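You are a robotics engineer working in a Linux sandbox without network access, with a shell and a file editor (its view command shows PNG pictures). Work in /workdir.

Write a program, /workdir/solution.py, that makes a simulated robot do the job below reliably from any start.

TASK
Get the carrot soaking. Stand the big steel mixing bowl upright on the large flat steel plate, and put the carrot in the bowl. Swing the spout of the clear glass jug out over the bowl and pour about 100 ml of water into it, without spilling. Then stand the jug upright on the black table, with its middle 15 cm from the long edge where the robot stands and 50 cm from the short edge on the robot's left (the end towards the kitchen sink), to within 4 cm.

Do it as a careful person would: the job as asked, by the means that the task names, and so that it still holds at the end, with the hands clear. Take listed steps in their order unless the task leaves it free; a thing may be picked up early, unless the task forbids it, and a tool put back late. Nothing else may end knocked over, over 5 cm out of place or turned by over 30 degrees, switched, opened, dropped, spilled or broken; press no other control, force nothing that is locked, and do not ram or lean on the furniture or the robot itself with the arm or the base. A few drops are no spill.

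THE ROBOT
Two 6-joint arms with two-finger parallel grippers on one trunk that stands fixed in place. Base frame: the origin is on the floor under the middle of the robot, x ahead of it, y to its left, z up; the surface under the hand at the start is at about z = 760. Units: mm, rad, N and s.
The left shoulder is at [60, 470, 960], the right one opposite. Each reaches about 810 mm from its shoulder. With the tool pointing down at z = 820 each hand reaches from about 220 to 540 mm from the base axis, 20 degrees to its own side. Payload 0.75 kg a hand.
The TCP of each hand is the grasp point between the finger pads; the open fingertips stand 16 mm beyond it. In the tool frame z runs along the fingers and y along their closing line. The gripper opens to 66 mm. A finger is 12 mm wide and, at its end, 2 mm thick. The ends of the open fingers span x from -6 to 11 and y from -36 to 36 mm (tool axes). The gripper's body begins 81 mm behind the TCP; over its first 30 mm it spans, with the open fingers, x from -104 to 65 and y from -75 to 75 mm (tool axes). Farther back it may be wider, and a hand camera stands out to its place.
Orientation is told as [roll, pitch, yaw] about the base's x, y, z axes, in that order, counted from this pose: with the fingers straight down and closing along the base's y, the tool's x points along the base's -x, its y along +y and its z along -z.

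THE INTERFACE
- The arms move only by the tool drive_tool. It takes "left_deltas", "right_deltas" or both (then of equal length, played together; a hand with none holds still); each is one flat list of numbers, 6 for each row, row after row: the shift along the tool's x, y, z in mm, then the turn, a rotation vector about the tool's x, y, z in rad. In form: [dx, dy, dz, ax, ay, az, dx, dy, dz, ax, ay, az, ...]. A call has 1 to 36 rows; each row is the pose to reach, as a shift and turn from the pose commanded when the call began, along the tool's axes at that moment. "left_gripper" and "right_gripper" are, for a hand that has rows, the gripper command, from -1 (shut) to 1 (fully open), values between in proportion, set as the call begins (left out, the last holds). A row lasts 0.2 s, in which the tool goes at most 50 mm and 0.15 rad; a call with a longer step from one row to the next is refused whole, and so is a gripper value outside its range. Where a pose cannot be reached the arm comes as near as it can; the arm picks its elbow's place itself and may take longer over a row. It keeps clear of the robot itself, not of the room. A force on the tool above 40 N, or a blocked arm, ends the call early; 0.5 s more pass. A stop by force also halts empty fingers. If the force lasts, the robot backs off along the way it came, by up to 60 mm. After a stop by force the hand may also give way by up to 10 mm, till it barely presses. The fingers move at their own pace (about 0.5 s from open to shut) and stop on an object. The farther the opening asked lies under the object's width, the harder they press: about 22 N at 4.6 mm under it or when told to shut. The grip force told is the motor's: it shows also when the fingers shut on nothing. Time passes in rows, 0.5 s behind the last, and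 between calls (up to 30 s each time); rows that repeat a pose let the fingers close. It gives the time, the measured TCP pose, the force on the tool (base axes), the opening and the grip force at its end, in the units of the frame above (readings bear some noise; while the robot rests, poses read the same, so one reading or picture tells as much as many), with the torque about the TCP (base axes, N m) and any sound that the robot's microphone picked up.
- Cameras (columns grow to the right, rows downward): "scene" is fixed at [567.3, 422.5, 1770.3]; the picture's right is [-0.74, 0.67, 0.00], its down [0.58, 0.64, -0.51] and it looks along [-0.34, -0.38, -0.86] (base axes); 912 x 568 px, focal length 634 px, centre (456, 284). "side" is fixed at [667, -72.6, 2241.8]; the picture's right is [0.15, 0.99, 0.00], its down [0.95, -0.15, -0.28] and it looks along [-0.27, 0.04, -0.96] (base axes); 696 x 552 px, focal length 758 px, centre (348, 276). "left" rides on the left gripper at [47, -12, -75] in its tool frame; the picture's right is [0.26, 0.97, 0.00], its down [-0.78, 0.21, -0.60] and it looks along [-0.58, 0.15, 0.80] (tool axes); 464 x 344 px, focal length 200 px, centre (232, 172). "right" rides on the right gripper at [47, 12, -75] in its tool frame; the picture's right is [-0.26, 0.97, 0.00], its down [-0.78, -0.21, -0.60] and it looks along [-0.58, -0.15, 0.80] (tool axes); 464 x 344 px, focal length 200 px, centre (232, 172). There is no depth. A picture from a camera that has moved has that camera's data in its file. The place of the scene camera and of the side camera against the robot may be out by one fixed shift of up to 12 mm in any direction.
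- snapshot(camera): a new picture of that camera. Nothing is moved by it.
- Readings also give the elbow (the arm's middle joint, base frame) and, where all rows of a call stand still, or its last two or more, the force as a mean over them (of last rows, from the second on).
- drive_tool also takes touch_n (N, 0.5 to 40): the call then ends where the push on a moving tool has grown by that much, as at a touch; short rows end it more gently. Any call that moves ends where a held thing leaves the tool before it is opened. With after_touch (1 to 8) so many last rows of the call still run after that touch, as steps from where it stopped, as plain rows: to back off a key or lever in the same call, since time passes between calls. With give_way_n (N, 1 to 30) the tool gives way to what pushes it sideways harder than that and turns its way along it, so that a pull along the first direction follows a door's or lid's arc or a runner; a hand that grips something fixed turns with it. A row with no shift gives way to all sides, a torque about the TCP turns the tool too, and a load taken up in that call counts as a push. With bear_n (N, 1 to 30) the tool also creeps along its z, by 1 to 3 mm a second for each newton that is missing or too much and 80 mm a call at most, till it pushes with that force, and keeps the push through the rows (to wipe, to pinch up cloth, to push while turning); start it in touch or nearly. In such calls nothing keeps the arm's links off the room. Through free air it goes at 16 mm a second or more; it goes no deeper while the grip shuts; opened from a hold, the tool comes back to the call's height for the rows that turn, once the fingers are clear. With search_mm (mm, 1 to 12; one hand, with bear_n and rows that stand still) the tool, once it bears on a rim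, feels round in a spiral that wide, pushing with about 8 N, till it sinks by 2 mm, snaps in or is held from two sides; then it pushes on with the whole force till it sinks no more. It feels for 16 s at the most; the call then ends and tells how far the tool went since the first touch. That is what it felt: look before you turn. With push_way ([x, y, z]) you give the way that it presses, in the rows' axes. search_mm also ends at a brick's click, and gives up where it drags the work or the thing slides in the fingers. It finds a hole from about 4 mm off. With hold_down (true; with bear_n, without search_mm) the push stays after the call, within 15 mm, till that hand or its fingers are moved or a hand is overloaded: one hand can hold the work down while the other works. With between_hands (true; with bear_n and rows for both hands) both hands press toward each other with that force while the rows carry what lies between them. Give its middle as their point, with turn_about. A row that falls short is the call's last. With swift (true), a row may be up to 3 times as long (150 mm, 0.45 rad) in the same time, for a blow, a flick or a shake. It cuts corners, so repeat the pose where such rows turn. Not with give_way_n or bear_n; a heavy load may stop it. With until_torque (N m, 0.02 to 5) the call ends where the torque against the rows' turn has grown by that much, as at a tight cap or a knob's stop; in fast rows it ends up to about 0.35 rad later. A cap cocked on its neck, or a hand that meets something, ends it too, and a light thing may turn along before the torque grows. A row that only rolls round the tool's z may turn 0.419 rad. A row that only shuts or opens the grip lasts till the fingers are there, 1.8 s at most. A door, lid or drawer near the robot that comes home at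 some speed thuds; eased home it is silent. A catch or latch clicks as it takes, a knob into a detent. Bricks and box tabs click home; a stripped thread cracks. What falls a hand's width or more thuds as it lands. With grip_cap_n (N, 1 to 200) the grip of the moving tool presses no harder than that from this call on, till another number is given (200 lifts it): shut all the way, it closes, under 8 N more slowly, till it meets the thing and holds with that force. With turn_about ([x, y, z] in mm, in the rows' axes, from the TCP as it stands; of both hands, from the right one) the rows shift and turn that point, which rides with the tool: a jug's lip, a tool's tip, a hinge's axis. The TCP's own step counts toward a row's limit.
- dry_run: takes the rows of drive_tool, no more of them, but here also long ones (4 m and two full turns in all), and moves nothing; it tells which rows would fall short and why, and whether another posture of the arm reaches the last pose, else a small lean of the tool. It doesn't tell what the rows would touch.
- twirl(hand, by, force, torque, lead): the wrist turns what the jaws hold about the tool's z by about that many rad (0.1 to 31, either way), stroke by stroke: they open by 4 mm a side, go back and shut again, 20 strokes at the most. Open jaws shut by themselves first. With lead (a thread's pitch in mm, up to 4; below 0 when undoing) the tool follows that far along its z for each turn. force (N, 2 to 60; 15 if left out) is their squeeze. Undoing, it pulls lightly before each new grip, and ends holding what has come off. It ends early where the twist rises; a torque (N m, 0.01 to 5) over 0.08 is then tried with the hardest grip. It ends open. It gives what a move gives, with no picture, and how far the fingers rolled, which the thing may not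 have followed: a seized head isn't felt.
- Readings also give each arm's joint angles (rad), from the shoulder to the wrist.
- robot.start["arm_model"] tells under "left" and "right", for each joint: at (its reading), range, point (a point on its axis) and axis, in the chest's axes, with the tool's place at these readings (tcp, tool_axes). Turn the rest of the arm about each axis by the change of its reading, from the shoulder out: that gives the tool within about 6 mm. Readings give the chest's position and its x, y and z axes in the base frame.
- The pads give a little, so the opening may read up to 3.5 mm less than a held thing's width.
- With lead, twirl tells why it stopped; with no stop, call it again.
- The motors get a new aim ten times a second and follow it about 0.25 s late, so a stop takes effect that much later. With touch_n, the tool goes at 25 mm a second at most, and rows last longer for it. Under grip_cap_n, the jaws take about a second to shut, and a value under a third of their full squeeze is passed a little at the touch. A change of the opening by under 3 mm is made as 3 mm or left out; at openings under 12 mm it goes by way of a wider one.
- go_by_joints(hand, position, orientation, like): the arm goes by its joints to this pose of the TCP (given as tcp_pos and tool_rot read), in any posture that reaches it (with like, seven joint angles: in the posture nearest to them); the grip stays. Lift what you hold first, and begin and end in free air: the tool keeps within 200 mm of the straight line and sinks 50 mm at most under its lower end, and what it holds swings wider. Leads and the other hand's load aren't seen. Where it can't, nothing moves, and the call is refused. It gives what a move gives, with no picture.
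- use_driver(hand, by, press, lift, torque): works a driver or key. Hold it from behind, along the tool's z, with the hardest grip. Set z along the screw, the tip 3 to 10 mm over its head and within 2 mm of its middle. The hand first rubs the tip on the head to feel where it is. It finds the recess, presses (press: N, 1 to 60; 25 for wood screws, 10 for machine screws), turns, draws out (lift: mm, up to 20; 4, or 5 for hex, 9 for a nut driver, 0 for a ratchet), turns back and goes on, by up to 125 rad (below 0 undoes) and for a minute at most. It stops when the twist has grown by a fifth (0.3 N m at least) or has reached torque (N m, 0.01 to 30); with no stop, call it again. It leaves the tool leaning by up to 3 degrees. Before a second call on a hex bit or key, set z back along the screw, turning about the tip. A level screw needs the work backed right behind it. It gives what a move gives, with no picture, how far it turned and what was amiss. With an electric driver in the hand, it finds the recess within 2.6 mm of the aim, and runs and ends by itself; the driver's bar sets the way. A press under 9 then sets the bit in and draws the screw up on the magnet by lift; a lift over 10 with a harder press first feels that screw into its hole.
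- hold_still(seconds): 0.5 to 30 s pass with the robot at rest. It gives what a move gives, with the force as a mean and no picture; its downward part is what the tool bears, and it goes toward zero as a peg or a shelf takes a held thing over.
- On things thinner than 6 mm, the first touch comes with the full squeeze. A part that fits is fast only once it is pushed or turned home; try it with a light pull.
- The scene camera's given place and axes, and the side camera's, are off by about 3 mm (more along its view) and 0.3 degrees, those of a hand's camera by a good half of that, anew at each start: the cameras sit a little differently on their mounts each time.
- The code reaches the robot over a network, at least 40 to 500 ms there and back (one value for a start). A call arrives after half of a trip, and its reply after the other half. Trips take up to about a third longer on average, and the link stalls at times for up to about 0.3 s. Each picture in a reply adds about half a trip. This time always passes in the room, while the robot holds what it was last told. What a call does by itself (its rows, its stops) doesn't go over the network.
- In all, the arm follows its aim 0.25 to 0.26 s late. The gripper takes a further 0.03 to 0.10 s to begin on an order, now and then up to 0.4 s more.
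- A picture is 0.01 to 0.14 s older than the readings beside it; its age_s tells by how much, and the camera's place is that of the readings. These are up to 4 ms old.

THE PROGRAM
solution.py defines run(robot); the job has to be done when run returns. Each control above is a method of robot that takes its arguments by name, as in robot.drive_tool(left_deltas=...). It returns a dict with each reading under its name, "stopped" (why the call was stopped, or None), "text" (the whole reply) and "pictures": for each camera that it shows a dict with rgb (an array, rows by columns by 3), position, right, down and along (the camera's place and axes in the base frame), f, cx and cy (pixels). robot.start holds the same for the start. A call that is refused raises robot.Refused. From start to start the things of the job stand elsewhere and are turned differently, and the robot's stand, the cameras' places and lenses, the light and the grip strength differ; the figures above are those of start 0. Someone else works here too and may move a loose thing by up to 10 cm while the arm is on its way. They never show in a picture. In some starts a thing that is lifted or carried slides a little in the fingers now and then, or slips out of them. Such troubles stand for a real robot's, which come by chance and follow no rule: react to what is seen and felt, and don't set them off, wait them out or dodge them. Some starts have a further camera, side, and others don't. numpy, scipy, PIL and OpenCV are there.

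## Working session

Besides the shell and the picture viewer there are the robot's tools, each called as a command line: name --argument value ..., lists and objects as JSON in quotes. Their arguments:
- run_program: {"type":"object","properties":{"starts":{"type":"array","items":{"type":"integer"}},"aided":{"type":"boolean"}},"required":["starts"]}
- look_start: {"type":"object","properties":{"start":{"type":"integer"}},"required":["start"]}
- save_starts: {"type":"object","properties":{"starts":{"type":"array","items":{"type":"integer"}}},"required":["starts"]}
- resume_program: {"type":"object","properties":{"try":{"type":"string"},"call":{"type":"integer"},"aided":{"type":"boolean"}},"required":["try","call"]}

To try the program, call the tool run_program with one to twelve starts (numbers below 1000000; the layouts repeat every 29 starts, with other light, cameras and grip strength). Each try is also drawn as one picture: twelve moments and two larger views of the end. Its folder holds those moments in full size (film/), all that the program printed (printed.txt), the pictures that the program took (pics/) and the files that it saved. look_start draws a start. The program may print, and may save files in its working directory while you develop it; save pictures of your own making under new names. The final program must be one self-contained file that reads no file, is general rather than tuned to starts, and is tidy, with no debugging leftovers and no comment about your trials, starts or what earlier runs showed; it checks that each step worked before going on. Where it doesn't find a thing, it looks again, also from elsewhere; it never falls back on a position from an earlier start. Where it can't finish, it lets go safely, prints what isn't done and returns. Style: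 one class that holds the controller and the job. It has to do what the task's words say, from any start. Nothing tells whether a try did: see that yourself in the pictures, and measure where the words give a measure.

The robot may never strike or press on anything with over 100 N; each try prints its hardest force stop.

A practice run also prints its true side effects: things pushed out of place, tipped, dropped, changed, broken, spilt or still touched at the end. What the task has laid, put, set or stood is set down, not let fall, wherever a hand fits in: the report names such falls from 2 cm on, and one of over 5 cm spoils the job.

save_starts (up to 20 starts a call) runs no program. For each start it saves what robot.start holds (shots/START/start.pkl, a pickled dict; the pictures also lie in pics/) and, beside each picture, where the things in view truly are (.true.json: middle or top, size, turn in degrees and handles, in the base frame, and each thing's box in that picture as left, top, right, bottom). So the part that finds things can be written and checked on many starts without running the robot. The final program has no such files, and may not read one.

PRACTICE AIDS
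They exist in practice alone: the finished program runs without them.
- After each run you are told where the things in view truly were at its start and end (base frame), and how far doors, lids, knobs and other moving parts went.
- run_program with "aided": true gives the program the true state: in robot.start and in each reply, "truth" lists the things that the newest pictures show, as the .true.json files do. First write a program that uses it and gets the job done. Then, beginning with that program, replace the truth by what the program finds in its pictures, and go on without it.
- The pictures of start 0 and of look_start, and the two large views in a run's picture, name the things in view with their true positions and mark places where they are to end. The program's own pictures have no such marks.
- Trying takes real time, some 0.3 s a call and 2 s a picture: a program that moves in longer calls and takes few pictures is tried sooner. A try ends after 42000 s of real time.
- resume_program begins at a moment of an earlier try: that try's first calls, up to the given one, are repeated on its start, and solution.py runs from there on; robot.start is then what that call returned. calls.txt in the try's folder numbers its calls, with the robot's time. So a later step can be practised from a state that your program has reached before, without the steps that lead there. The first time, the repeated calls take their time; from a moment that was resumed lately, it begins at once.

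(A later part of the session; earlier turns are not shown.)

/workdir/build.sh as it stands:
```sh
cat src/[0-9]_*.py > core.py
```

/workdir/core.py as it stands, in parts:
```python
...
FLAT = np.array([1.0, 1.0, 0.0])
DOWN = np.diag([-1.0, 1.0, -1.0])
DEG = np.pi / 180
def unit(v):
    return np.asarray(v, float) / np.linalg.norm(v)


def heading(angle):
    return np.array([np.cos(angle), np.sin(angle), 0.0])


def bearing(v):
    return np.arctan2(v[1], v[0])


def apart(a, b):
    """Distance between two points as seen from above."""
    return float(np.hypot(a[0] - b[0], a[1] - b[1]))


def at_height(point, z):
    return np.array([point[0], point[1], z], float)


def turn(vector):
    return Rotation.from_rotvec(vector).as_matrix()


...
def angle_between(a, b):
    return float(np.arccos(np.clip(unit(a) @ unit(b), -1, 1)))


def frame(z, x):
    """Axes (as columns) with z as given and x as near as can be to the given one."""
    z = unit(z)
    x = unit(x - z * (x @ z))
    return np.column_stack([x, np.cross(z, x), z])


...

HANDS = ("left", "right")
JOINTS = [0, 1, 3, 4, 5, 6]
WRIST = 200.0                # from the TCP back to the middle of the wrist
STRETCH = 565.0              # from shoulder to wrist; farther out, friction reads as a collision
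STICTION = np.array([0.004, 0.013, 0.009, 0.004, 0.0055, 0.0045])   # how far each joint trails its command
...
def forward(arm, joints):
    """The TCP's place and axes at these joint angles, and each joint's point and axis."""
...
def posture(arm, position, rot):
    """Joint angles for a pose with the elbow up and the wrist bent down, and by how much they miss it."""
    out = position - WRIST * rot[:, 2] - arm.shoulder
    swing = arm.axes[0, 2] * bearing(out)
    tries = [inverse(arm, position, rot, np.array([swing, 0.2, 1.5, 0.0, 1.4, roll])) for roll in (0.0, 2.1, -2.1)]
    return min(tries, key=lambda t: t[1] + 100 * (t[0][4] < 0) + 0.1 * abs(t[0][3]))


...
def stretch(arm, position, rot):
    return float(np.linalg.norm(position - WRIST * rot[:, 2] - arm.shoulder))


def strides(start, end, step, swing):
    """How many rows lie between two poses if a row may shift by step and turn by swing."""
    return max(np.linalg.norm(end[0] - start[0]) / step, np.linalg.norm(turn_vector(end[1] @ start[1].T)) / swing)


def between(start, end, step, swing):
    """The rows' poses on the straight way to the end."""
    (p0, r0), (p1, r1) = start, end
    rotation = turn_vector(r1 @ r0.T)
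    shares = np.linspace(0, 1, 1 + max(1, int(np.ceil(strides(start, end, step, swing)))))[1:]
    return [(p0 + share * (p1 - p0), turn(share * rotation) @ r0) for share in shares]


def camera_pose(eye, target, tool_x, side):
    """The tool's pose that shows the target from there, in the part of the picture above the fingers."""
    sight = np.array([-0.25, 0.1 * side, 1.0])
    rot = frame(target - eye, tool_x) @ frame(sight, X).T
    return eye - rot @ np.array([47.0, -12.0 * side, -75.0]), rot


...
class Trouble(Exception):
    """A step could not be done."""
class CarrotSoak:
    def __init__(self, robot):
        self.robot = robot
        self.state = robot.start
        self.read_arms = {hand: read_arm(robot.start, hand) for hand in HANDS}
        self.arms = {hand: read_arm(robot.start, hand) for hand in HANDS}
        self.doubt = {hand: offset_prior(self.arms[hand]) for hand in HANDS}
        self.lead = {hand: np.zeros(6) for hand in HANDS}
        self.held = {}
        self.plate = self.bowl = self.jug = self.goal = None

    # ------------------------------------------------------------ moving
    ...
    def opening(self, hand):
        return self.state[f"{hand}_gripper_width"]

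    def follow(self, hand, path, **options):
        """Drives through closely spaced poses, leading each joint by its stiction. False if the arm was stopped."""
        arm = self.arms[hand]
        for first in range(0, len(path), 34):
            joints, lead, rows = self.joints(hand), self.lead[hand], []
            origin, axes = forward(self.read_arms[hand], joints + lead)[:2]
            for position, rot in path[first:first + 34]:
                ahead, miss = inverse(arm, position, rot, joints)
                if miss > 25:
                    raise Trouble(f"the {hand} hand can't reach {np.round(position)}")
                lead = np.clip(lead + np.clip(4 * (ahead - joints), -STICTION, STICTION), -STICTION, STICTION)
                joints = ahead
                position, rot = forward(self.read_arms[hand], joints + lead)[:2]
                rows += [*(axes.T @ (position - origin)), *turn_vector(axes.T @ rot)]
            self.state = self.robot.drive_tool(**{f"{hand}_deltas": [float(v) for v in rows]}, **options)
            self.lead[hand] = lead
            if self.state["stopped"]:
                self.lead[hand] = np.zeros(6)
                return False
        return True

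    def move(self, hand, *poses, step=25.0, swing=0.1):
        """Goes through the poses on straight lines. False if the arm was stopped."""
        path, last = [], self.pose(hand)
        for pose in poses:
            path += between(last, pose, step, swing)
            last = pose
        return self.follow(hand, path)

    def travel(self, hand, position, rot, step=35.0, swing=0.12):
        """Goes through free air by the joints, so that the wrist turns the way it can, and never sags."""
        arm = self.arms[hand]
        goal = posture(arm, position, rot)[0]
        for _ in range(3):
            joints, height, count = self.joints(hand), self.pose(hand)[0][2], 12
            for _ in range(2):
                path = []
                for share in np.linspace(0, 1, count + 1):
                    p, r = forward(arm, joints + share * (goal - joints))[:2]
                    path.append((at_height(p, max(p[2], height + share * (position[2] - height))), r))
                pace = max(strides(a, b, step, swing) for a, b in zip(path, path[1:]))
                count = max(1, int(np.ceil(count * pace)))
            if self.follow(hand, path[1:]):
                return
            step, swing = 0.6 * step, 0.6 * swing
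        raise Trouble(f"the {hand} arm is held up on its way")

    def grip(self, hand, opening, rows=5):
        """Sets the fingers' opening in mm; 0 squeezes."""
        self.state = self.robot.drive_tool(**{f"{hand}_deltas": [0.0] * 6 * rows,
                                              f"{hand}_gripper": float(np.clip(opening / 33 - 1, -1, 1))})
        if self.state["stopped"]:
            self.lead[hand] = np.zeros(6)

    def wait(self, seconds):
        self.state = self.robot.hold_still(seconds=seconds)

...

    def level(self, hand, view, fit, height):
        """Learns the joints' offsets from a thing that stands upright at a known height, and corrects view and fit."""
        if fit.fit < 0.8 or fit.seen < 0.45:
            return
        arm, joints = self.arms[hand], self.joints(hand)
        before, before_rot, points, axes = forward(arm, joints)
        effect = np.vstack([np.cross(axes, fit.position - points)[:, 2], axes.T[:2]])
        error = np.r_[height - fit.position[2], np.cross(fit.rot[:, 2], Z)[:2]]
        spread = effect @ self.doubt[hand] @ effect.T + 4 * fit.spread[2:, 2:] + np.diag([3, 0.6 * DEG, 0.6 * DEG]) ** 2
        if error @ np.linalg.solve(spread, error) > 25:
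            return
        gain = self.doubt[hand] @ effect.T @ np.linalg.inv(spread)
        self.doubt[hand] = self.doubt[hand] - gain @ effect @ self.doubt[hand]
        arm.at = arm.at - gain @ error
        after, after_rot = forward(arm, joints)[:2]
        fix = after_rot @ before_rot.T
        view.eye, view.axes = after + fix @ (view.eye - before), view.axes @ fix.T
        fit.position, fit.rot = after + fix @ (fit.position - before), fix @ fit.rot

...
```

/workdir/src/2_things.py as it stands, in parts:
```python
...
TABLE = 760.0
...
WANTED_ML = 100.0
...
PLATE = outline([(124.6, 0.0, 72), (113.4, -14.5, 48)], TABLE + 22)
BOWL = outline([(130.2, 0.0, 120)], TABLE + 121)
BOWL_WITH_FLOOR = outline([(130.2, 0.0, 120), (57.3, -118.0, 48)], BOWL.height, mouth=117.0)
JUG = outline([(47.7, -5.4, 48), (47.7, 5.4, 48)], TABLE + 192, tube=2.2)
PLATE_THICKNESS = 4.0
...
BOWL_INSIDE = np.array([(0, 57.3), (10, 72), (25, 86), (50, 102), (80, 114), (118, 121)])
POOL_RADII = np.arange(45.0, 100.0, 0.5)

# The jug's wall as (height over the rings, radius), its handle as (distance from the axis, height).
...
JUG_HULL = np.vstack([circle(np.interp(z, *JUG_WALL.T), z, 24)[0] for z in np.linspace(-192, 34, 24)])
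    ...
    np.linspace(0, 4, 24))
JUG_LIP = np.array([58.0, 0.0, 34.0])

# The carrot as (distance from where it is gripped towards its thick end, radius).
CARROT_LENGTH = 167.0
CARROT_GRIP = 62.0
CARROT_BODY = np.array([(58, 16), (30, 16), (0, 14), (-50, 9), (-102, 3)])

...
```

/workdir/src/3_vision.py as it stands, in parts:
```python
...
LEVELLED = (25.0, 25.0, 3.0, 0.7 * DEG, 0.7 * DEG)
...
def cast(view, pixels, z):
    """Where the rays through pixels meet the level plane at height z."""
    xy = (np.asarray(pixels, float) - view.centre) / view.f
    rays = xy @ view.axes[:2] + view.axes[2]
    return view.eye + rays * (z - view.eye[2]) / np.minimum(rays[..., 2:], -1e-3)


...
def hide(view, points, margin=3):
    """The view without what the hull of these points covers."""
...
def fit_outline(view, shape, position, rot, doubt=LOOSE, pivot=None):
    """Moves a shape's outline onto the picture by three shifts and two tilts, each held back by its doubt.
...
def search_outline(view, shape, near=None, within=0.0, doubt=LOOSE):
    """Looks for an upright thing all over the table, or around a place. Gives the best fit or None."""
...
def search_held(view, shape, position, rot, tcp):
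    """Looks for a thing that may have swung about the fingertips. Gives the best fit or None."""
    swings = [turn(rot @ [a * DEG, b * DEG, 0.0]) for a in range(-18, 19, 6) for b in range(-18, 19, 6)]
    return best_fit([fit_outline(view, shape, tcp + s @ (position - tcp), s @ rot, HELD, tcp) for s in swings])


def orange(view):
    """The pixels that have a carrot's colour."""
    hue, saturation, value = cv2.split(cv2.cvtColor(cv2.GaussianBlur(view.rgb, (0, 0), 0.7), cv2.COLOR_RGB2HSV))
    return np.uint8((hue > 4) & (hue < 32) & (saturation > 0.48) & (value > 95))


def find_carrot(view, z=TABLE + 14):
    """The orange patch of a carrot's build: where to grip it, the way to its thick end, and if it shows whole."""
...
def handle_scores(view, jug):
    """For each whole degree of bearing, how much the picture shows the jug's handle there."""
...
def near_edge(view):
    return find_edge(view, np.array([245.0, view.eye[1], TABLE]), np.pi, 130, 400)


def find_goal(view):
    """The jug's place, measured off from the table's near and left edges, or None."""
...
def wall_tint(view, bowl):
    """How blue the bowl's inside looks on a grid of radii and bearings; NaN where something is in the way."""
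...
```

View /workdir/v/a11.png

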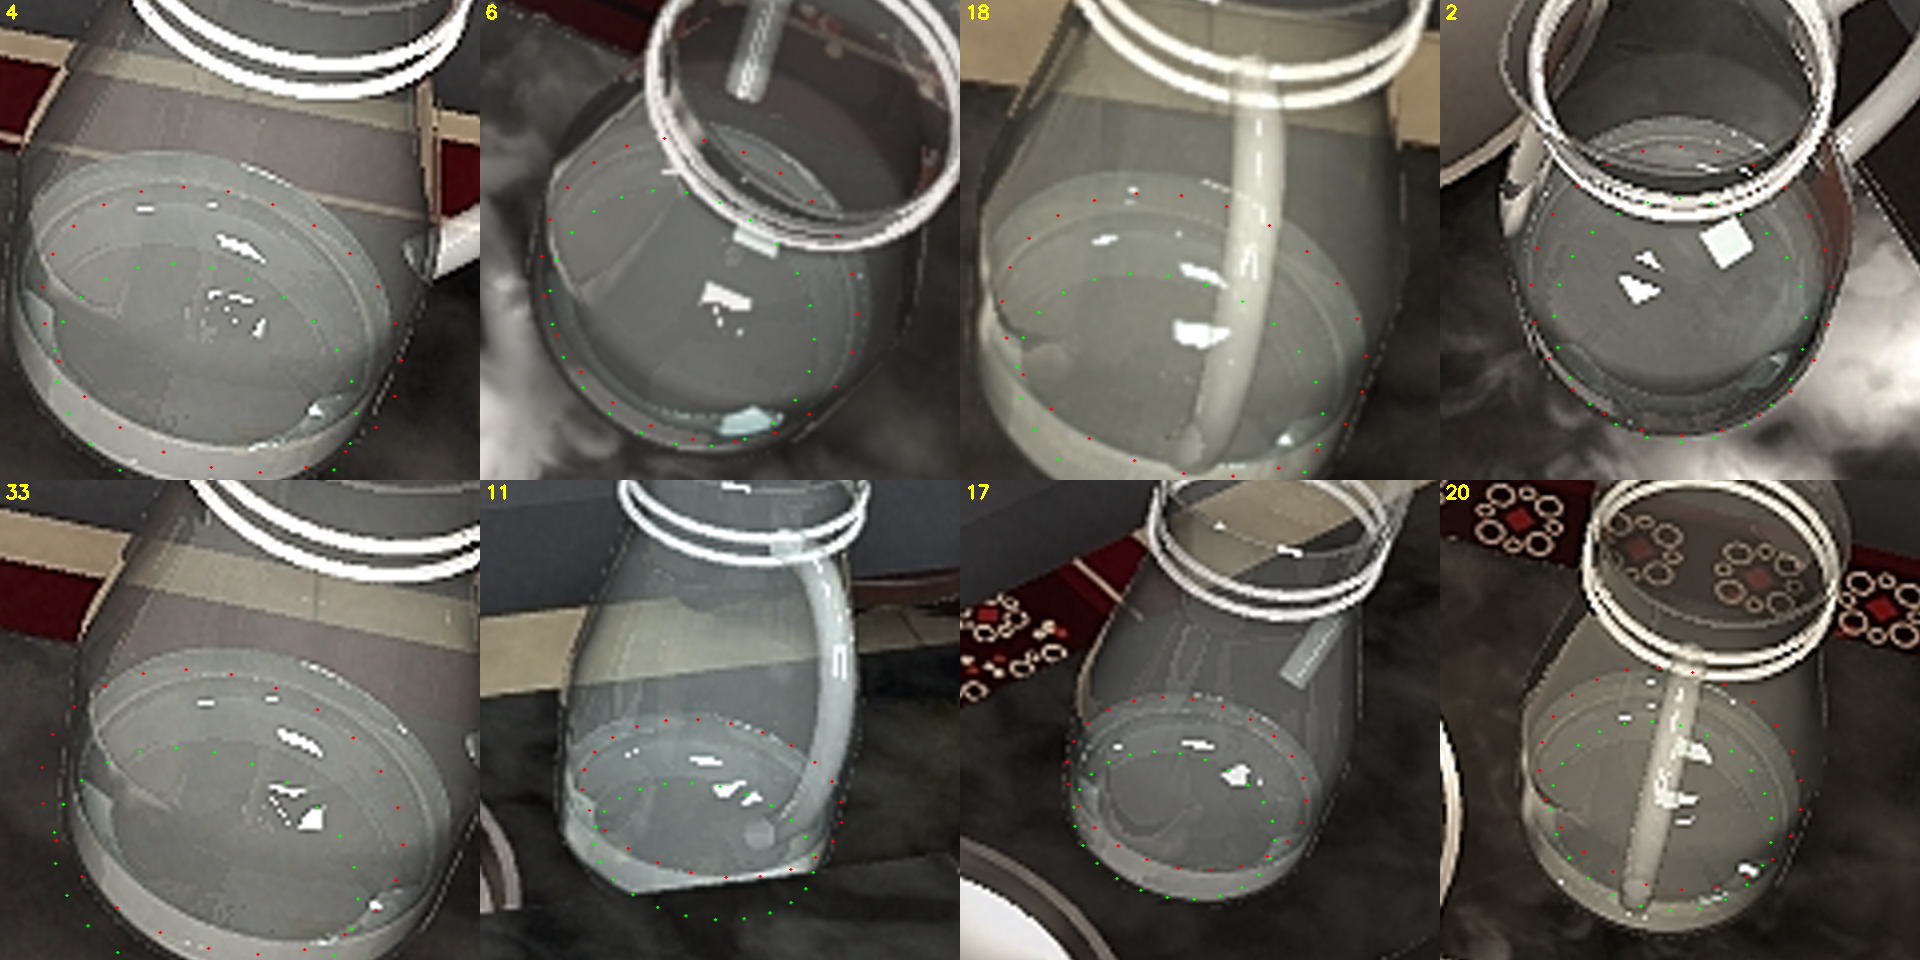

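```bash
cd /workdir && cat >> src/3_vision.py <<'E'
def pool_volume(dry, wet):
    """The ml of water in the bowl, from where its blue tint ends on the wall; 0 until it covers the floor."""
    change = np.ma.masked_invalid(wet - dry)
    profile = np.ma.median(change, axis=1).filled(0.0)
    falls = -gaussian_filter1d(profile, 3.0, order=1, mode="nearest") * (POOL_RADII > BOWL_INSIDE[0, 1] - 3)
    edge = int(np.argmax(falls))
    around = slice(max(edge - 6, 0), edge + 7)
    if profile[:edge].mean() - profile[edge:].mean() < 0.02 or falls[around].sum() < 0.015:
        return 0.0
    radius = np.average(POOL_RADII[around], weights=falls[around].clip(0))
    return float(np.interp(radius, *POOL_ML.T))


E
python - <<'E'
p='/workdir/src/2_things.py'; s=open(p).read()
s=s.replace("POOL_RADII = np.arange(45.0, 100.0, 0.5)\n","POOL_RADII = np.arange(45.0, 90.0, 0.5)\nPOOL_ML = np.array([(54, 20), (58, 35), (62, 65), (66, 100), (70, 145), (76, 215), (90, 420)])\n")
open(p,'w').write(s)
p='/workdir/src/4_arm.py'; s=open(p).read()
s+='''
def pinch(middle, angle, radius, lean):
    """The tool's pose that pinches a round wall from above at this bearing, with the hand leaning outward."""
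    out = heading(angle)
    return middle + radius * out, frame(-np.cos(lean) * Z - np.sin(lean) * out, np.cross(out, Z))


def backed(pose, distance):
    return pose[0] - distance * pose[1][:, 2], pose[1]


def shifted(pose, shift):
    return pose[0] + shift, pose[1]


def upright(rot):
    return frame(Z, rot[:, 0])


'''
open(p,'w').write(s)
p='/workdir/src/5_ctl.py'; s=open(p).read()
a=s.index('    def level(')
s=s[:a]
s=s.replace('''        self.plate = self.bowl = self.jug = self.goal = None
''','''        self.bowl = {}
        self.plate = self.jug = self.goal = self.dry = None
''')
s=s.replace('''            if self.state["stopped"]:
                self.lead[hand] = np.zeros(6)
                return False
        return True

    def move(self, hand, *poses, step=25.0, swing=0.1):
        """Goes through the poses on straight lines. False if the arm was stopped."""
        path, last = [], self.pose(hand)
        for pose in poses:
            path += between(last, pose, step, swing)
            last = pose
        return self.follow(hand, path)
''','''            if self.state["stopped"]:
                self.lead[hand] = np.zeros(6)
            if hand in self.held and self.opening(hand) < 1.5:
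                raise Trouble(f"the {self.held.pop(hand).name} has slipped out of the fingers")
            if self.state["stopped"]:
                return False
        return True

    def move(self, hand, *poses, step=25.0, swing=0.1):
        """Goes through the poses on straight lines; after a stop it goes on more slowly, but not against a thing."""
        poses = list(poses)
        for _ in range(3):
            path, ends, last = [], [], self.pose(hand)
            for pose in poses:
                path += between(last, pose, step, swing)
                ends.append(len(path))
                last = pose
            start = self.pose(hand)
            if self.follow(hand, path):
                return
            done = np.argmin([strides(self.pose(hand), pose, step, swing) for pose in path])
            poses = [pose for pose, end in zip(poses, ends) if end > done]
            if strides(start, self.pose(hand), 8.0, 0.03) < 1:
                break
            step, swing = 0.6 * step, 0.6 * swing
        raise Trouble(f"the {hand} hand is held up: {self.state['stopped']}")

    def settle(self, hand, pose, step=10.0):
        """Goes to a pose, and makes up for what the soft joints leave."""
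        for _ in range(3):
            self.move(hand, pose, step=step, swing=0.04)
            if strides(self.pose(hand), pose, 2.5, 1 * DEG) < 1:
                return
''')
s=s.replace("def follow(self, hand, path, **options):","def follow(self, hand, path):").replace("for v in rows]}, **options)","for v in rows]})")
s+='''    def learn(self, hand, view, point, rows, error, noise):
        """Corrects the joints' offsets, and the view, by how far a point's height and the axes are seen to be out.

        rows picks from the point's height and the turns about x, y and z. Gives the correction as a function.
        """
        arm, joints = self.arms[hand], self.joints(hand)
        before, before_rot, points, axes = forward(arm, joints)
        effect = np.vstack([np.cross(axes, point - points)[:, 2], axes.T])[rows]
        spread = effect @ self.doubt[hand] @ effect.T + noise
        if error @ np.linalg.solve(spread, error) < 25:
            gain = self.doubt[hand] @ effect.T @ np.linalg.inv(spread)
            self.doubt[hand] = self.doubt[hand] - gain @ effect @ self.doubt[hand]
            arm.at = arm.at - gain @ error
        after, after_rot = forward(arm, joints)[:2]
        fix = after_rot @ before_rot.T
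        view.eye, view.axes = after + fix @ (view.eye - before), view.axes @ fix.T
        return lambda position, rot: (after + fix @ (position - before), fix @ rot)

    def level(self, hand, view, fit, height):
        """Learns from a thing that stands upright at a known height."""
        if fit.fit > 0.8 and fit.seen > 0.45:
            error = np.r_[height - fit.position[2], np.cross(fit.rot[:, 2], Z)[:2]]
            noise = 4 * fit.spread[2:, 2:] + np.diag([3, 0.6 * DEG, 0.6 * DEG]) ** 2
            fit.position, fit.rot = self.learn(hand, view, fit.position, [0, 1, 2], error, noise)(fit.position, fit.rot)

    def square(self, hand, view, fit=None):
        """Learns from the table's near edge, which the robot faces squarely."""
        edge = near_edge(view)
        if edge and edge.score > 0.3:
            correct = self.learn(hand, view, edge.point, [3], np.array([-bearing(-edge.out)]), (1.2 * DEG) ** 2)
            if fit:
                fit.position, fit.rot = correct(fit.position, fit.rot)

    def hover(self, hand, spot, height, tool_x=-X):
        """Brings the camera over a spot, or as near to that as the arm reaches with ease."""
        arm = self.arms[hand]
        home = unit((arm.shoulder - spot) * FLAT)
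        for back in range(0, 400, 10):
            eye = at_height(spot + back * home, max(height - 0.3 * back, 1120.0))
            pose = camera_pose(eye, spot, tool_x, SIDE[hand])
            if stretch(arm, *pose) < STRETCH - 15 and posture(arm, *pose)[1] < 20:
                return self.travel(hand, *pose)
        raise Trouble(f"the {hand} camera can't get over {np.round(spot)}")

    def watch(self, hand, spot):
        """Looks at the bowl's place from the robot's side, leaving the room above it to the other hand."""
        arm, spot = self.arms[hand], at_height(spot, TABLE + 20)
        for angle in np.arange(165, 120, -5) * DEG * SIDE[hand]:
            pose = camera_pose(spot + 185 * heading(angle) + 330 * Z, spot, -heading(angle), SIDE[hand])
            if stretch(arm, *pose) < STRETCH and posture(arm, *pose)[1] < 1:
                break
        if strides(self.pose(hand), pose, 25.0, 0.1) > 1:
            self.travel(hand, *pose)
        return self.look(hand)

    def park(self, hand):
        position, rot = self.pose(hand)
        if position[2] < 1010:
            self.move(hand, backed((position, rot), min(60, 1010 - position[2])))
            self.travel(hand, at_height(self.pose(hand)[0] + 40 * unit(self.arms[hand].shoulder - position), 1040), rot)
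        self.travel(hand, np.array([300.0, 480.0 * SIDE[hand], 1130.0]), DOWN)

    def spots(self, hand, guess):
        """Where to look for a thing: where it was last seen, then along the table within this hand's reach."""
        sweep = [np.array([350.0, y * SIDE[hand], TABLE]) for y in (120, 330, -80, 520)]
        return sweep if guess is None else [guess] + sorted(sweep, key=lambda spot: apart(spot, guess))

    def standing_height(self, shape, position):
        on_plate = shape is BOWL and self.plate is not None and apart(position, self.plate) < 80
        return shape.height + PLATE_THICKNESS * on_plate

    def locate(self, hand, shape, name, guess, height):
        """Finds a standing thing and measures it from above."""
        for spot in self.spots(hand, guess):
            for _ in range(3):
                self.hover(hand, at_height(spot, shape.height), height)
                view = self.look(hand)
                fit = search_outline(view, shape)
                if fit is None:
                    break
                if fit.seen > 0.55 and apart(fit.position, spot) < 70:
                    if shape is BOWL:
                        fit = fit_outline(view, BOWL_WITH_FLOOR, fit.position, fit.rot)
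                    self.level(hand, view, fit, self.standing_height(shape, fit.position))
                    self.square(hand, view, fit)
                    return view, fit
                spot = fit.position
        raise Trouble(f"I don't find the {name}")

    # ------------------------------------------------------------ holding

    def take(self, hand, name, pose, thing, widths):
        """Shuts the fingers at a pose and notes how the thing sits in them."""
        self.settle(hand, pose)
        self.grip(hand, 0, 7)
        if not widths[0] < self.opening(hand) < widths[1]:
            raise Trouble(f"the fingers have missed the {name}")
        self.held[hand] = Record(name=name, home=(thing.position, upright(thing.rot)))
        self.note_held(hand, thing)

    def note_held(self, hand, thing):
        position, rot = self.pose(hand)
        self.held[hand].position, self.held[hand].rot = rot.T @ (thing.position - position), rot.T @ thing.rot

    def held_pose(self, hand):
        position, rot = self.pose(hand)
        return position + rot @ self.held[hand].position, rot @ self.held[hand].rot

    def holding(self, hand, position, rot):
        """The tool's pose that has the held thing at this pose."""
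        tool = rot @ self.held[hand].rot.T
        return position - tool @ self.held[hand].position, tool

    def check_held(self, hand, shape):
        """Measures how the held thing sits now. False if the picture doesn't tell."""
        fit = search_held(self.look(hand), shape, *self.held_pose(hand), self.pose(hand)[0])
        if fit and fit.fit > 0.8:
            self.note_held(hand, fit)
        return bool(fit and fit.fit > 0.8)

    def set_down(self, hand, position, rot, opening):
        """Lowers the held thing until it stands, opens the fingers and draws them out."""
        self.settle(hand, self.holding(hand, position + 12 * Z, rot))
        for _ in range(2):
            self.move(hand, self.holding(hand, position - 3 * Z, rot), step=4.0, swing=0.02)
        del self.held[hand]
        self.grip(hand, opening)
        self.move(hand, backed(self.pose(hand), 75), step=12.0)

'''
open(p,'w').write(s)
p='/workdir/src/4_arm.py'; s=open(p).read()
s=s.replace('HANDS = ("left", "right")\n','HANDS = ("left", "right")\nSIDE = {"left": 1, "right": -1}\nOTHER = {"left": "right", "right": "left"}\n')
open(p,'w').write(s)
E
cat > src/6_job.py <<'E'
    # ------------------------------------------------------------ the bowl

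    def sight_plate(self, bowl=None):
        """Measures the plate with the left camera, past the bowl if that is in the way."""
        view = self.watch("left", self.plate)
        if bowl is None:
            plate = search_outline(view, PLATE, self.plate, 130)
            if plate:
                self.level("left", view, plate, PLATE.height)
        else:
            bowl = search_outline(view, BOWL, bowl, 45)
            bowl = bowl and fit_outline(view, BOWL_WITH_FLOOR, bowl.position, bowl.rot)
            if not bowl:
                raise Trouble("I don't see the bowl over the plate")
            past = hide(view, bowl.position + BOWL_WITH_FLOOR.points @ bowl.rot.T)
            plate = search_outline(past, PLATE, self.plate, 130, LEVELLED)
        if not plate:
            self.plate = None
            raise Trouble("the plate is no longer where it was")
        self.plate = at_height(plate.position, PLATE.height)
        return bowl

    def sight_bowl(self, hand):
        """Measures the standing bowl from the side, and tells the other hand if it has been moved."""
        known = self.bowl.get(hand, self.bowl.get(OTHER[hand]))
        for _ in range(3):
            view = self.watch(hand, known)
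            bowl = search_outline(view, BOWL, known, 130)
            if not bowl:
                break
            bowl = fit_outline(view, BOWL_WITH_FLOOR, bowl.position, bowl.rot)
            moved = bowl.position - known
            if hand in self.bowl and np.linalg.norm(moved) > 25:
                self.bowl[OTHER[hand]] = self.bowl.get(OTHER[hand], known) + moved
            self.level(hand, view, bowl, BOWL.height + PLATE_THICKNESS)
            self.bowl[hand] = known = bowl.position
            if np.linalg.norm(moved) < 40:
                return view, bowl
        raise Trouble("I don't see the bowl on the plate")

    def take_bowl(self):
        guess = self.bowl.get("right", np.array([350.0, -200.0, TABLE]))
        bowl = self.locate("right", BOWL, "bowl", guess, 1190)[1]
        self.bowl["right"] = bowl.position

        def grip_pose():
            return backed(pinch(bowl.position - Z, -120 * DEG, 123.0, 20 * DEG), -18)

        self.travel("right", *backed(grip_pose(), 70))
        bowl = search_outline(self.look("right"), BOWL, bowl.position, 20, LEVELLED)
        if not bowl:
            raise Trouble("the bowl is no longer where it was")
        self.move("right", backed(grip_pose(), 45))
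        self.take("right", "bowl", grip_pose(), bowl, (5, 20))
        self.move("right", shifted(self.pose("right"), 45 * Z), step=8.0)
        self.check_held("right", BOWL)
        self.settle("right", self.holding("right", bowl.position + 45 * Z, np.eye(3)))

    def stand_bowl(self):
        if self.plate is None:
            self.plate = self.locate("left", PLATE, "plate", None, 1140)[1].position
            self.sight_plate()
        self.take_bowl()
        shoulder = self.arms["right"].shoulder
        near = unit((shoulder - self.plate) * FLAT) * np.clip(apart(self.plate, shoulder) - 650, 5, 20)
        height = BOWL.height + PLATE_THICKNESS
        place = at_height(self.plate + near, height + 41)
        self.move("right", self.holding("right", place, np.eye(3)), step=15.0)
        seen_at = place
        for _ in range(4):
            bowl = self.sight_plate(seen_at)
            self.note_held("right", Record(position=self.held_pose("right")[0], rot=upright_towards(bowl.rot[:, 2])))
            off = (self.plate + near - bowl.position) * FLAT
            seen_at = bowl.position + off
            place = self.held_pose("right")[0] + off
            if np.linalg.norm(off) < 25:
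                break
            self.move("right", self.holding("right", place, np.eye(3)), step=10.0)
        else:
            raise Trouble("I can't line the bowl up with the plate")
        self.bowl = {"right": at_height(place, height), "left": at_height(seen_at, height)}
        self.set_down("right", self.bowl["right"], np.eye(3), 66)
        self.park("right")
        bowl = self.sight_plate(self.bowl["left"])
        self.bowl["right"] += bowl.position - self.bowl["left"]
        self.bowl["left"] = bowl.position
        if apart(bowl.position, self.plate) > 40 or angle_between(bowl.rot[:, 2], Z) > 5 * DEG:
            raise Trouble("the bowl doesn't stand flat on the plate")

    # ------------------------------------------------------------ the carrot

    def locate_carrot(self):
        """Finds the carrot on the table, and the hand that is to take it."""
        for hand in ("right", "left") if self.carrot is None or self.carrot[1] < -180 else ("left", "right"):
            for spot in self.spots(hand, np.array([350.0, -450.0, TABLE]) if self.carrot is None else self.carrot):
                tool_x = -X
                if apart(spot, self.arms[hand].shoulder) > 720:
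                    continue
                if apart(spot, self.bowl[hand]) < 350:
                    self.park(OTHER[hand])
                for _ in range(3):
                    self.hover(hand, at_height(spot, TABLE), 1120, tool_x)
                    carrot = find_carrot(self.look(hand))
                    if carrot is None:
                        break
                    self.carrot = carrot.position
                    if carrot.whole and apart(carrot.position, spot) < 150:
                        return hand, carrot
                    spot, tool_x = carrot.position, carrot.way
            self.park(hand)
        raise Trouble("I don't find the carrot")

    def carrot_grip(self, hand, carrot):
        """The pose that grips the carrot, leaning away from the stove, and towards the shoulder if it is far."""
        arm, position = self.arms[hand], at_height(carrot.position, TABLE + 20)
        outward = unit((position - arm.shoulder) * FLAT)
        for reach in np.arange(0, 0.7, 0.05):
            rot = frame(-Z + 0.1 * (X + carrot.way[0] * carrot.way) + reach * outward, carrot.way)
            if stretch(arm, position, rot) < STRETCH:
                return position, rot
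        raise Trouble("the carrot is out of reach")

    def take_carrot(self, hand, carrot):
        self.travel(hand, *shifted(backed(self.carrot_grip(hand, carrot), 130), 30 * carrot.way))
        closer = find_carrot(self.look(hand))
        if not closer or not closer.whole or apart(closer.position, carrot.position) > 30 or closer.way @ carrot.way < 0.9:
            raise Trouble("the carrot is no longer where it was")
        pose = self.carrot_grip(hand, closer)
        self.move(hand, backed(pose, 45))
        self.take(hand, "carrot", pose, Record(position=pose[0], rot=frame(Z, closer.way)), (12, 40))
        self.move(hand, backed(self.pose(hand), 70), step=12.0)

    def carrot_release(self, hand):
        """The pose that lays the carrot in the bowl, thick end first and nearest, or None if the bowl is too far."""
        arm, bowl = self.arms[hand], self.bowl[hand]
        home = unit((arm.shoulder - bowl) * FLAT)
        least = np.arcsin(self.held[hand].rot[0, 2]) + 12 * DEG
        for lean in np.arange(np.clip(least, 10 * DEG, 28 * DEG), 31 * DEG, 2 * DEG):
            pose = at_height(bowl + 8 * home, TABLE + 50), frame(-np.cos(lean) * Z - np.sin(lean) * home, home)
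            if stretch(arm, *pose) < STRETCH + (15 if lean > 28 * DEG else 0):
                return pose
        return None

    def hand_over_carrot(self, hand):
        """Lays the carrot beside the bowl, where the other hand reaches it."""
        self.carrot = at_height([self.bowl[hand][0] - 30, self.bowl[hand][1] + 290 * SIDE[hand]], TABLE + 20)
        rot = frame(Z, self.arms[OTHER[hand]].shoulder - self.carrot)
        self.travel(hand, *self.holding(hand, self.carrot + 70 * Z, rot), step=20.0)
        self.set_down(hand, self.carrot + 3 * Z, rot, 60)
        self.park(hand)

    def carrot_in_bowl(self, hand):
        view, bowl = self.sight_bowl(hand)
        rows, columns = np.nonzero(orange(view) & view.free)
        pixels = np.c_[columns, rows]
        in_mouth = np.linalg.norm(cast(view, pixels, bowl.position[2]) - bowl.position, axis=1) < 120
        on_floor = np.linalg.norm((cast(view, pixels, TABLE + 28) - bowl.position) * FLAT, axis=1) < 95
        return (in_mouth & on_floor).sum() > 250

    def put_carrot(self):
        if self.carrot is not None and self.carrot_in_bowl("left"):
            return
        for _ in range(2):
            hand, carrot = self.locate_carrot()
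            self.take_carrot(hand, carrot)
            if self.carrot_release(hand):
                break
            self.hand_over_carrot(hand)
        else:
            raise Trouble("neither hand reaches into the bowl")
        position, rot = self.carrot_release(hand)
        home = unit(rot[:, 0] * FLAT)
        self.travel(hand, at_height(position + 250 * home, 945), rot, step=20.0)
        self.sight_bowl(OTHER[hand])
        pose = self.carrot_release(hand)
        if pose is None:
            raise Trouble("the bowl is out of reach")
        self.move(hand, (at_height(pose[0] + 25 * home, 945), pose[1]), shifted(pose, 25 * Z), step=15.0)
        self.settle(hand, pose, step=5.0)
        del self.held[hand]
        self.grip(hand, 50)
        self.move(hand, shifted(pose, 30 * Z), (at_height(pose[0] + 40 * home, 1000), pose[1]), step=15.0)
        self.grip(hand, 66, 3)
        self.park(hand)
        if not self.carrot_in_bowl(OTHER[hand]):
            raise Trouble("I don't see the carrot in the bowl")

    # ------------------------------------------------------------ the jug

    def locate_jug(self):
        """Finds the jug; the x axis of the fit points to its spout."""
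        guess = self.bowl["left"] + 230 * Y if self.jug is None else self.jug
        view, jug = self.locate("left", JUG, "jug", guess, 1190)
        for tool_x in (X, Y, -Y, -X, None):
            self.jug = jug.position
            scores = handle_scores(view, Record(position=jug.position, rot=np.eye(3)))
            best = int(np.argmax(scores))
            if scores[best] > max(0.55, np.roll(scores, -best)[20:-20].max() + 0.25):
                jug.rot = frame(Z, -heading(best * DEG))
                return jug
            if tool_x is not None:
                self.hover("left", jug.position, 1190, tool_x)
                view = self.look("left")
                jug = search_outline(view, JUG, jug.position, 130, LEVELLED) or jug
        raise Trouble("I don't see the jug's handle")

    def take_jug(self):
        """Pinches the jug's neck beside the handle, on the side that leaves the wrist room to turn."""
        jug = self.locate_jug()

        def grip_pose(side):
            return pinch(jug.position - 10 * Z, bearing(-jug.rot[:, 0]) - side * JUG_GRIP, 44.5, 4 * DEG)

        side = min((1, -1), key=lambda s: max(2.6, abs(posture(self.arms["left"], *grip_pose(s))[0][5])))
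        self.travel("left", *backed(grip_pose(side), 100))
        closer = search_outline(self.look("left"), JUG, jug.position, 20, LEVELLED)
        if not closer:
            raise Trouble("the jug is no longer where it was")
        jug.position = closer.position
        self.grip("left", 40, 3)
        self.move("left", backed(grip_pose(side), 60))
        self.take("left", "jug", grip_pose(side), jug, (2, 12))
        self.held["left"].side = side
        self.check_held("left", JUG)
        self.held["left"].home = self.held_pose("left")[0], jug.rot
        self.move("left", shifted(self.pose("left"), 30 * Z), step=6.0)
        self.check_held("left", JUG)

    def lift_jug(self):
        """Raises the jug's foot over the height of the bowl, keeping away from it."""
        position, rot = self.held_pose("left")
        away = unit((position - self.bowl["left"]) * FLAT) * np.clip(240 - apart(position, self.bowl["left"]), 0, 30)
        self.move("left", self.holding("left", position + away + 20 * Z, upright(rot)),
                  self.holding("left", at_height(position + away, JUG_CARRIED), upright(rot)), step=12.0)

    def pour_pose(self, tilt, clearance=35.0):
        """The tool's pose that has the jug at this tilt, its lip coming over the bowl and its body above the rim.

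        The jug tilts towards the left shoulder, so the wrist stays where the arm is strong.
        """
        bowl, held = self.bowl["left"], self.held["left"]
        way = heading(bearing(self.arms["left"].shoulder - bowl) - 37 * DEG)
        level = frame(Z, way) @ turn(held.side * (JUG_GRIP - 5 * DEG) * Z)
        wrist = held.rot.T @ (-WRIST * Z - held.position)

        def raised(position, rot):
            hull = position + JUG_HULL @ rot.T
            beyond = np.maximum(np.linalg.norm((hull - bowl) * FLAT, axis=1) - 150, 0)
            return position + Z * (np.maximum(bowl[2] + 4 + clearance - 1.5 * beyond, 895) - hull[:, 2]).max()

        rot = turn(np.cross(Z, way) * max(tilt, SWUNG_OUT)) @ level
        position = raised(bowl - 25 * way - rot @ JUG_LIP, rot)
        if tilt < SWUNG_OUT:
            share = tilt / SWUNG_OUT
            place = share * (position + rot @ wrist) + (1 - share) * np.array([350.0, bowl[1] + 200, 0.0])
            rot = turn(np.cross(Z, way) * tilt) @ level
            position = raised(place - rot @ wrist, rot)
        return self.holding("left", position, rot)

    def tilt_jug(self, tilt, clearance=35.0, swing=0.05):
        now = angle_between(self.held_pose("left")[1][:, 2], Z)
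        tilts = np.linspace(now, tilt, 2 + int(abs(tilt - now) / (5 * DEG)))[1:]
        self.move("left", *(self.pour_pose(t, clearance) for t in tilts), step=15.0, swing=swing)

    def water_tint(self):
        position, rot = self.held_pose("left")
        position = position + self.bowl["right"] - self.bowl["left"]
        return wall_tint(hide(self.look("right"), position + JUG_HULL @ rot.T), self.bowl["right"])

    def pour_water(self):
        self.park("left")
        self.sight_bowl("right")
        self.take_jug()
        self.lift_jug()
        self.travel("left", *self.pour_pose(0.0, 45.0), step=15.0, swing=0.07)
        self.sight_bowl("right")
        for tilt in (30 * DEG, 55 * DEG):
            self.tilt_jug(tilt, 45.0)
            self.check_held("left", JUG)
        self.tilt_jug(SWUNG_OUT)
        if self.dry is None:
            self.dry = self.water_tint()
        tilt, poured = 68 * DEG, pool_volume(self.dry, self.water_tint())
        while poured < WANTED_ML - 6 and tilt < 108 * DEG:
            tilt += np.clip((WANTED_ML - poured) / 40, 0.5, 1.5) * DEG
            self.tilt_jug(tilt, swing=0.01)
            self.wait(2.0)
            poured = pool_volume(self.dry, self.water_tint())
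            print(f"tilt {tilt / DEG:.1f} poured {poured:.0f}")
        self.tilt_jug(70 * DEG)
        self.wait(3.0)
        poured = pool_volume(self.dry, self.water_tint())
        self.tilt_jug(0.0, 45.0)
        self.park("right")
        print(f"The bowl holds about {poured:.0f} ml of water.")
        if poured < WANTED_ML - 25:
            raise Trouble("too little water has come out")

    def survey(self, spot):
        """Looks along the table's left end. Gives the view and the jug's place, if the edges show."""
        eye = np.array([spot[0] + 40, spot[1] + 220, 1220.0])
        self.travel("left", *camera_pose(eye, at_height(eye - 90 * X, TABLE), heading(165 * DEG), 1))
        view = self.look("left")
        self.square("left", view)
        return view, find_goal(view)

    def find_place(self):
        for x, y in ((380, 390), (380, 480), (340, 320)):
            self.goal = self.survey(np.array([x, y]))[1]
            if self.goal is not None:
                return
        raise Trouble("I don't see the table's edges")

    def stand_jug(self):
        if "left" not in self.held:
            self.take_jug()
        spout = -X * self.held["left"].side
        rot, place = frame(Z, spout), at_height(self.goal + JUG_MIDDLE * spout, self.held["left"].home[0][2])
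        height = max(self.held_pose("left")[0][2], place[2] + 30)
        self.travel("left", *self.holding("left", at_height(place, height), rot), step=15.0, swing=0.07)
        self.check_held("left", JUG)
        self.held["left"].home = place, rot
        self.move("left", self.holding("left", place + 30 * Z, rot), step=12.0, swing=0.05)
        self.set_down("left", place, rot, 40)
        self.grip("left", 66, 3)
        self.jug = place
        view, goal = self.survey(self.goal)
        jug = search_outline(view, JUG, place, 60, LEVELLED)
        if goal is None or jug is None:
            raise Trouble("I don't see the jug at its place")
        off = (goal + JUG_MIDDLE * spout - jug.position) * FLAT
        self.goal = self.goal + off
        print(f"The jug stands {np.linalg.norm(off):.0f} mm from its place.")
        if np.linalg.norm(off) > 18:
            raise Trouble("the jug stands off its place")

    # ------------------------------------------------------------ the whole job

    def let_go(self):
        """Puts back what the hands hold and takes them out of the way."""
        for hand in sorted(HANDS, key=lambda h: h in self.held):
            try:
                if hand in self.held:
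                    if self.held[hand].name == "jug" and self.held_pose(hand)[1][2, 2] < 0.95:
                        self.tilt_jug(0.0, 45.0)
                    position, rot = self.held[hand].home
                    height = max(self.held_pose(hand)[0][2], position[2] + 30)
                    self.travel(hand, *self.holding(hand, at_height(position, height), rot), step=15.0, swing=0.07)
                    self.set_down(hand, position, rot, 40)
                elif self.opening(hand) < 35:
                    self.grip(hand, 40)
                self.park(hand)
                self.grip(hand, 66, 3)
            except (Trouble, self.robot.Refused) as trouble:
                print(f"Trouble while letting go: {trouble}.")

    def run(self):
        steps = [("stand the bowl on the plate", self.stand_bowl),
                 ("put the carrot in the bowl", self.put_carrot),
                 ("find the jug's place", self.find_place),
                 ("pour the water", self.pour_water),
                 ("stand the jug at its place", self.stand_jug)]
        for index, (name, step) in enumerate(steps):
            for _ in range(6):
                try:
                    step()
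                    break
                except (Trouble, self.robot.Refused) as trouble:
                    print(f"Trying to {name}: {trouble}.")
                    self.let_go()
            else:
                print("Not done: " + ", ".join(name for name, _ in steps[index:]) + ".")
                return
        print("Done.")


def run(robot):
    CarrotSoak(robot).run()
E
python - <<'E'
p='/workdir/src/2_things.py'; s=open(p).read()
s=s.replace("JUG_LIP = np.array([58.0, 0.0, 34.0])\n","""JUG_LIP = np.array([58.0, 0.0, 34.0])
JUG_MIDDLE = 16.0            # from its axis towards the handle
JUG_GRIP = 31 * DEG          # how far round from the handle its neck is pinched
JUG_CARRIED = TABLE + 352    # the rings' height when the foot clears the bowl
SWUNG_OUT = 62 * DEG         # the tilt from which on the lip is over the bowl
""")
open(p,'w').write(s)
p='/workdir/src/5_ctl.py'; s=open(p).read()
s=s.replace("self.plate = self.jug = self.goal = self.dry = None","self.plate = self.carrot = self.jug = self.goal = self.dry = None")
open(p,'w').write(s)
p='/workdir/src/6_job.py'; s=open(p).read()
s=s.replace("rot=upright_towards(bowl.rot[:, 2])","rot=frame(bowl.rot[:, 2], X)")
open(p,'w').write(s)
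E
cat > dbg.py <<'E'
# development wrapper: logs what the program sees against the truth
import sys,pickle,traceback; sys.path.insert(0,'/workdir')
import core
from core import *
np.set_printoptions(suppress=True,precision=1,linewidth=200)
class Dbg(CarrotSoak):
    def __init__(s,robot):
        s.T={}; s.log=[]; s.depth=0; s.ncall=0
        class P:
            Refused=robot.Refused; start=robot.start
            def __getattr__(p,n):
                def call(**k):
                    r=getattr(robot,n)(**k); s.ncall+=1; s.got(r)
                    if r.get('stopped'): s.say('STOP',n,r['stopped'])
                    for l in r['text'].split('\n'):
                        if 'sound' in l.lower(): s.say('SOUND',l)
                    return r
                return call
        super().__init__(P()); s.got(robot.start)
    def got(s,r):
        tr=r.get('truth') or []
        for t in (tr if isinstance(tr,list) else tr.values()): s.T[t['name']]=t
    def say(s,*a): print(f"[{s.ncall} {s.state['time_s']:.0f}s]",*a)
    def tr(s,n):
        t={'bowl':'steel mixing bowl','plate':'large steel plate','jug':'glass jug','carrot':'carrot'}[n]; t=s.T.get(t)
        if not t: return None
        return t
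    def brief(s,n):
        t=s.tr(n); return '' if not t else f"{n} {[int(x) for x in t['centre']]} y{t['yaw']:.0f} t{t['tilt']} z{int(t['foot_top_z'][0])}"
    def look(s,hand):
        v=super().look(hand); w=Record(**vars(v)); w.rgb=np.uint8(v.rgb); w.grey=None
        s.log.append(dict(n=s.ncall,hand=hand,by=sys._getframe(1).f_code.co_name+'<'+sys._getframe(2).f_code.co_name,v=w,T=dict(s.T),pose=s.pose(hand),bowl=dict(s.bowl),held={h:s.held_pose(h) for h in s.held},w=s.opening(hand)))
        return v
    def locate(s,hand,shape,name,*a):
        v,f=super().locate(hand,shape,name,*a); s.say('locate',name,f.position,'%.2f/%.2f'%(f.fit,f.seen),s.brief(name)); return v,f
    def sight_plate(s,bowl=None):
        b=super().sight_plate(bowl); s.say('plate',s.plate,s.brief('plate'),*(() if b is None else ('bowl',b.position,'t%.1f'%(angle_between(b.rot[:,2],Z)/DEG),s.brief('bowl')))); return b
    def sight_bowl(s,hand):
        v,b=super().sight_bowl(hand); s.say('sight_bowl',hand,b.position,'%.2f/%.2f'%(b.fit,b.seen),s.brief('bowl'),s.brief('carrot')); return v,b
    def take(s,hand,name,pose,thing,widths):
        try: super().take(hand,name,pose,thing,widths)
        finally: s.say('take',name,hand,'err',s.pose(hand)[0]-pose[0],'w',s.opening(hand),'F',s.state[hand+'_grasp_force'],thing.position,'%.0f'%(bearing(thing.rot[:,0])/DEG),s.brief(name))
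    def check_held(s,hand,shape):
        r=super().check_held(hand,shape); h=s.held[hand]; s.say('held',r,h.position,h.rot[:,2]/DEG,'tilt %.1f'%(angle_between(s.held_pose(hand)[1][:,2],Z)/DEG),s.held_pose(hand)[0],s.brief(h.name)); return r
    def survey(s,spot):
        v,g=super().survey(spot); t=s.T.get('black glass table'); s.say('survey',g,t and np.array(t['top'])+[20,470,0],s.brief('jug')); return v,g
def run(robot,cls=Dbg):
    c=cls(robot)
    try: c.run()
    except Exception: traceback.print_exc(file=sys.stdout)
    finally: pickle.dump(c.log,open('log.pkl','wb'))
E
sh build.sh; printf "import sys; sys.path.insert(0,'/workdir')\nfrom dbg import run\n" > solution.py; python -c "import dbg"
```

```text
(no output)
```

run_program --starts '[0]' --aided true

```text
start 0: the program ran to its end; ended at 183 s after 97 calls; force stops 0; side effects: none; picture: runs/016_start0/film.png
truly, at the start (base frame, mm): steel mixing bowl middle [360.0, -200.0, 822.0], turned 90.0 degrees; large steel plate middle [370.0, 70.0, 772.0], turned 90.0 degrees; carrot middle [352.0, -434.0, 776.0], turned 73.0 degrees; glass jug middle [386.0, 285.0, 873.0], turned -180.0 degrees; black glass table top [350.0, -100.0, 760.0], turned 90.0 degrees; small burner knob middle [510.0, 163.0, 843.0], turned to 0.0 degrees (shut 0.0, open 160.0); big burner knob middle [510.0, -197.0, 843.0], turned to 0.0 degrees (shut 0.0, open 160.0); banana leaf middle [659.0, -197.0, 950.0], its own corners [[721.0, -299.0, 954.0], [702.0, -86.0, 955.0], [598.0, -95.0, 959.0], [616.0, -308.0, 958.0]], 100% lying open; white plate middle [685.0, -197.0, 944.0], turned 90.0 degrees
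truly, at the end (base frame, mm): steel mixing bowl middle [355.0, 75.0, 826.0], turned 92.0 degrees; large steel plate middle [370.0, 70.0, 772.0], turned 90.0 degrees; carrot middle [352.0, -434.0, 776.0], turned 73.0 degrees; glass jug middle [386.0, 285.0, 873.0], turned -180.0 degrees; black glass table top [350.0, -100.0, 760.0], turned 90.0 degrees; cauliflower middle [330.0, 615.0, 826.0], turned 90.0 degrees; idli pot lid middle [578.0, 470.0, 909.0], turned 90.0 degrees; batter tub middle [555.0, -475.0, 813.0], turned 90.0 degrees; idli pot middle [578.0, 470.0, 821.0], turned 118.0 degrees
truly, parts that move: small burner knob turns from 0 (shut) to 160 (open) degrees: 0 at the start, 0 to 0 on the way, 0 at the end; big burner knob turns from 0 (shut) to 160 (open) degrees: 0 at the start, 0 to 0.1 on the way, 0.1 at the end
[2 2s] locate plate [372.2  64.7 783. ] 0.94/0.88 plate [370, 70, 772] y90 t0 z760
[4 9s] plate [358.6  64.4 782. ] plate [370, 70, 772] y90 t0 z760
[6 11s] locate bowl [ 364.3 -188.3  881.4] 0.82/0.81 bowl [360, -200, 822] y90 t0 z760
[13 22s] take bowl right err [4.8 1.6 2.8] w 14.7 F 22.1 [ 370.6 -198.1  886.4] -0 bowl [361, -183, 828] y93 t2 z759
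[15 24s] held False [  2.8 111.1  26. ] [ -0.1  19.4 -53.9] tilt 0.4 [ 368.9 -200.   922. ] bowl [360, -187, 862] y92 t0 z799
[18 30s] plate [350.1  73.  782. ] plate [370, 70, 772] y90 t0 z760 bowl [342.4  63.2 930.9] t2.1 bowl [353, 67, 871] y92 t2 z802
Trying to stand the bowl on the plate: the plate is no longer where it was.
Trying to stand the bowl on the plate: I don't find the plate.
Trying to stand the bowl on the plate: I don't find the plate.
Trying to stand the bowl on the plate: I don't find the plate.
Trying to stand the bowl on the plate: I don't find the plate.
Trying to stand the bowl on the plate: I don't find the plate.
Not done: stand the bowl on the plate, put the carrot in the bowl, find the jug's place, pour the water, stand the jug at its place.
```

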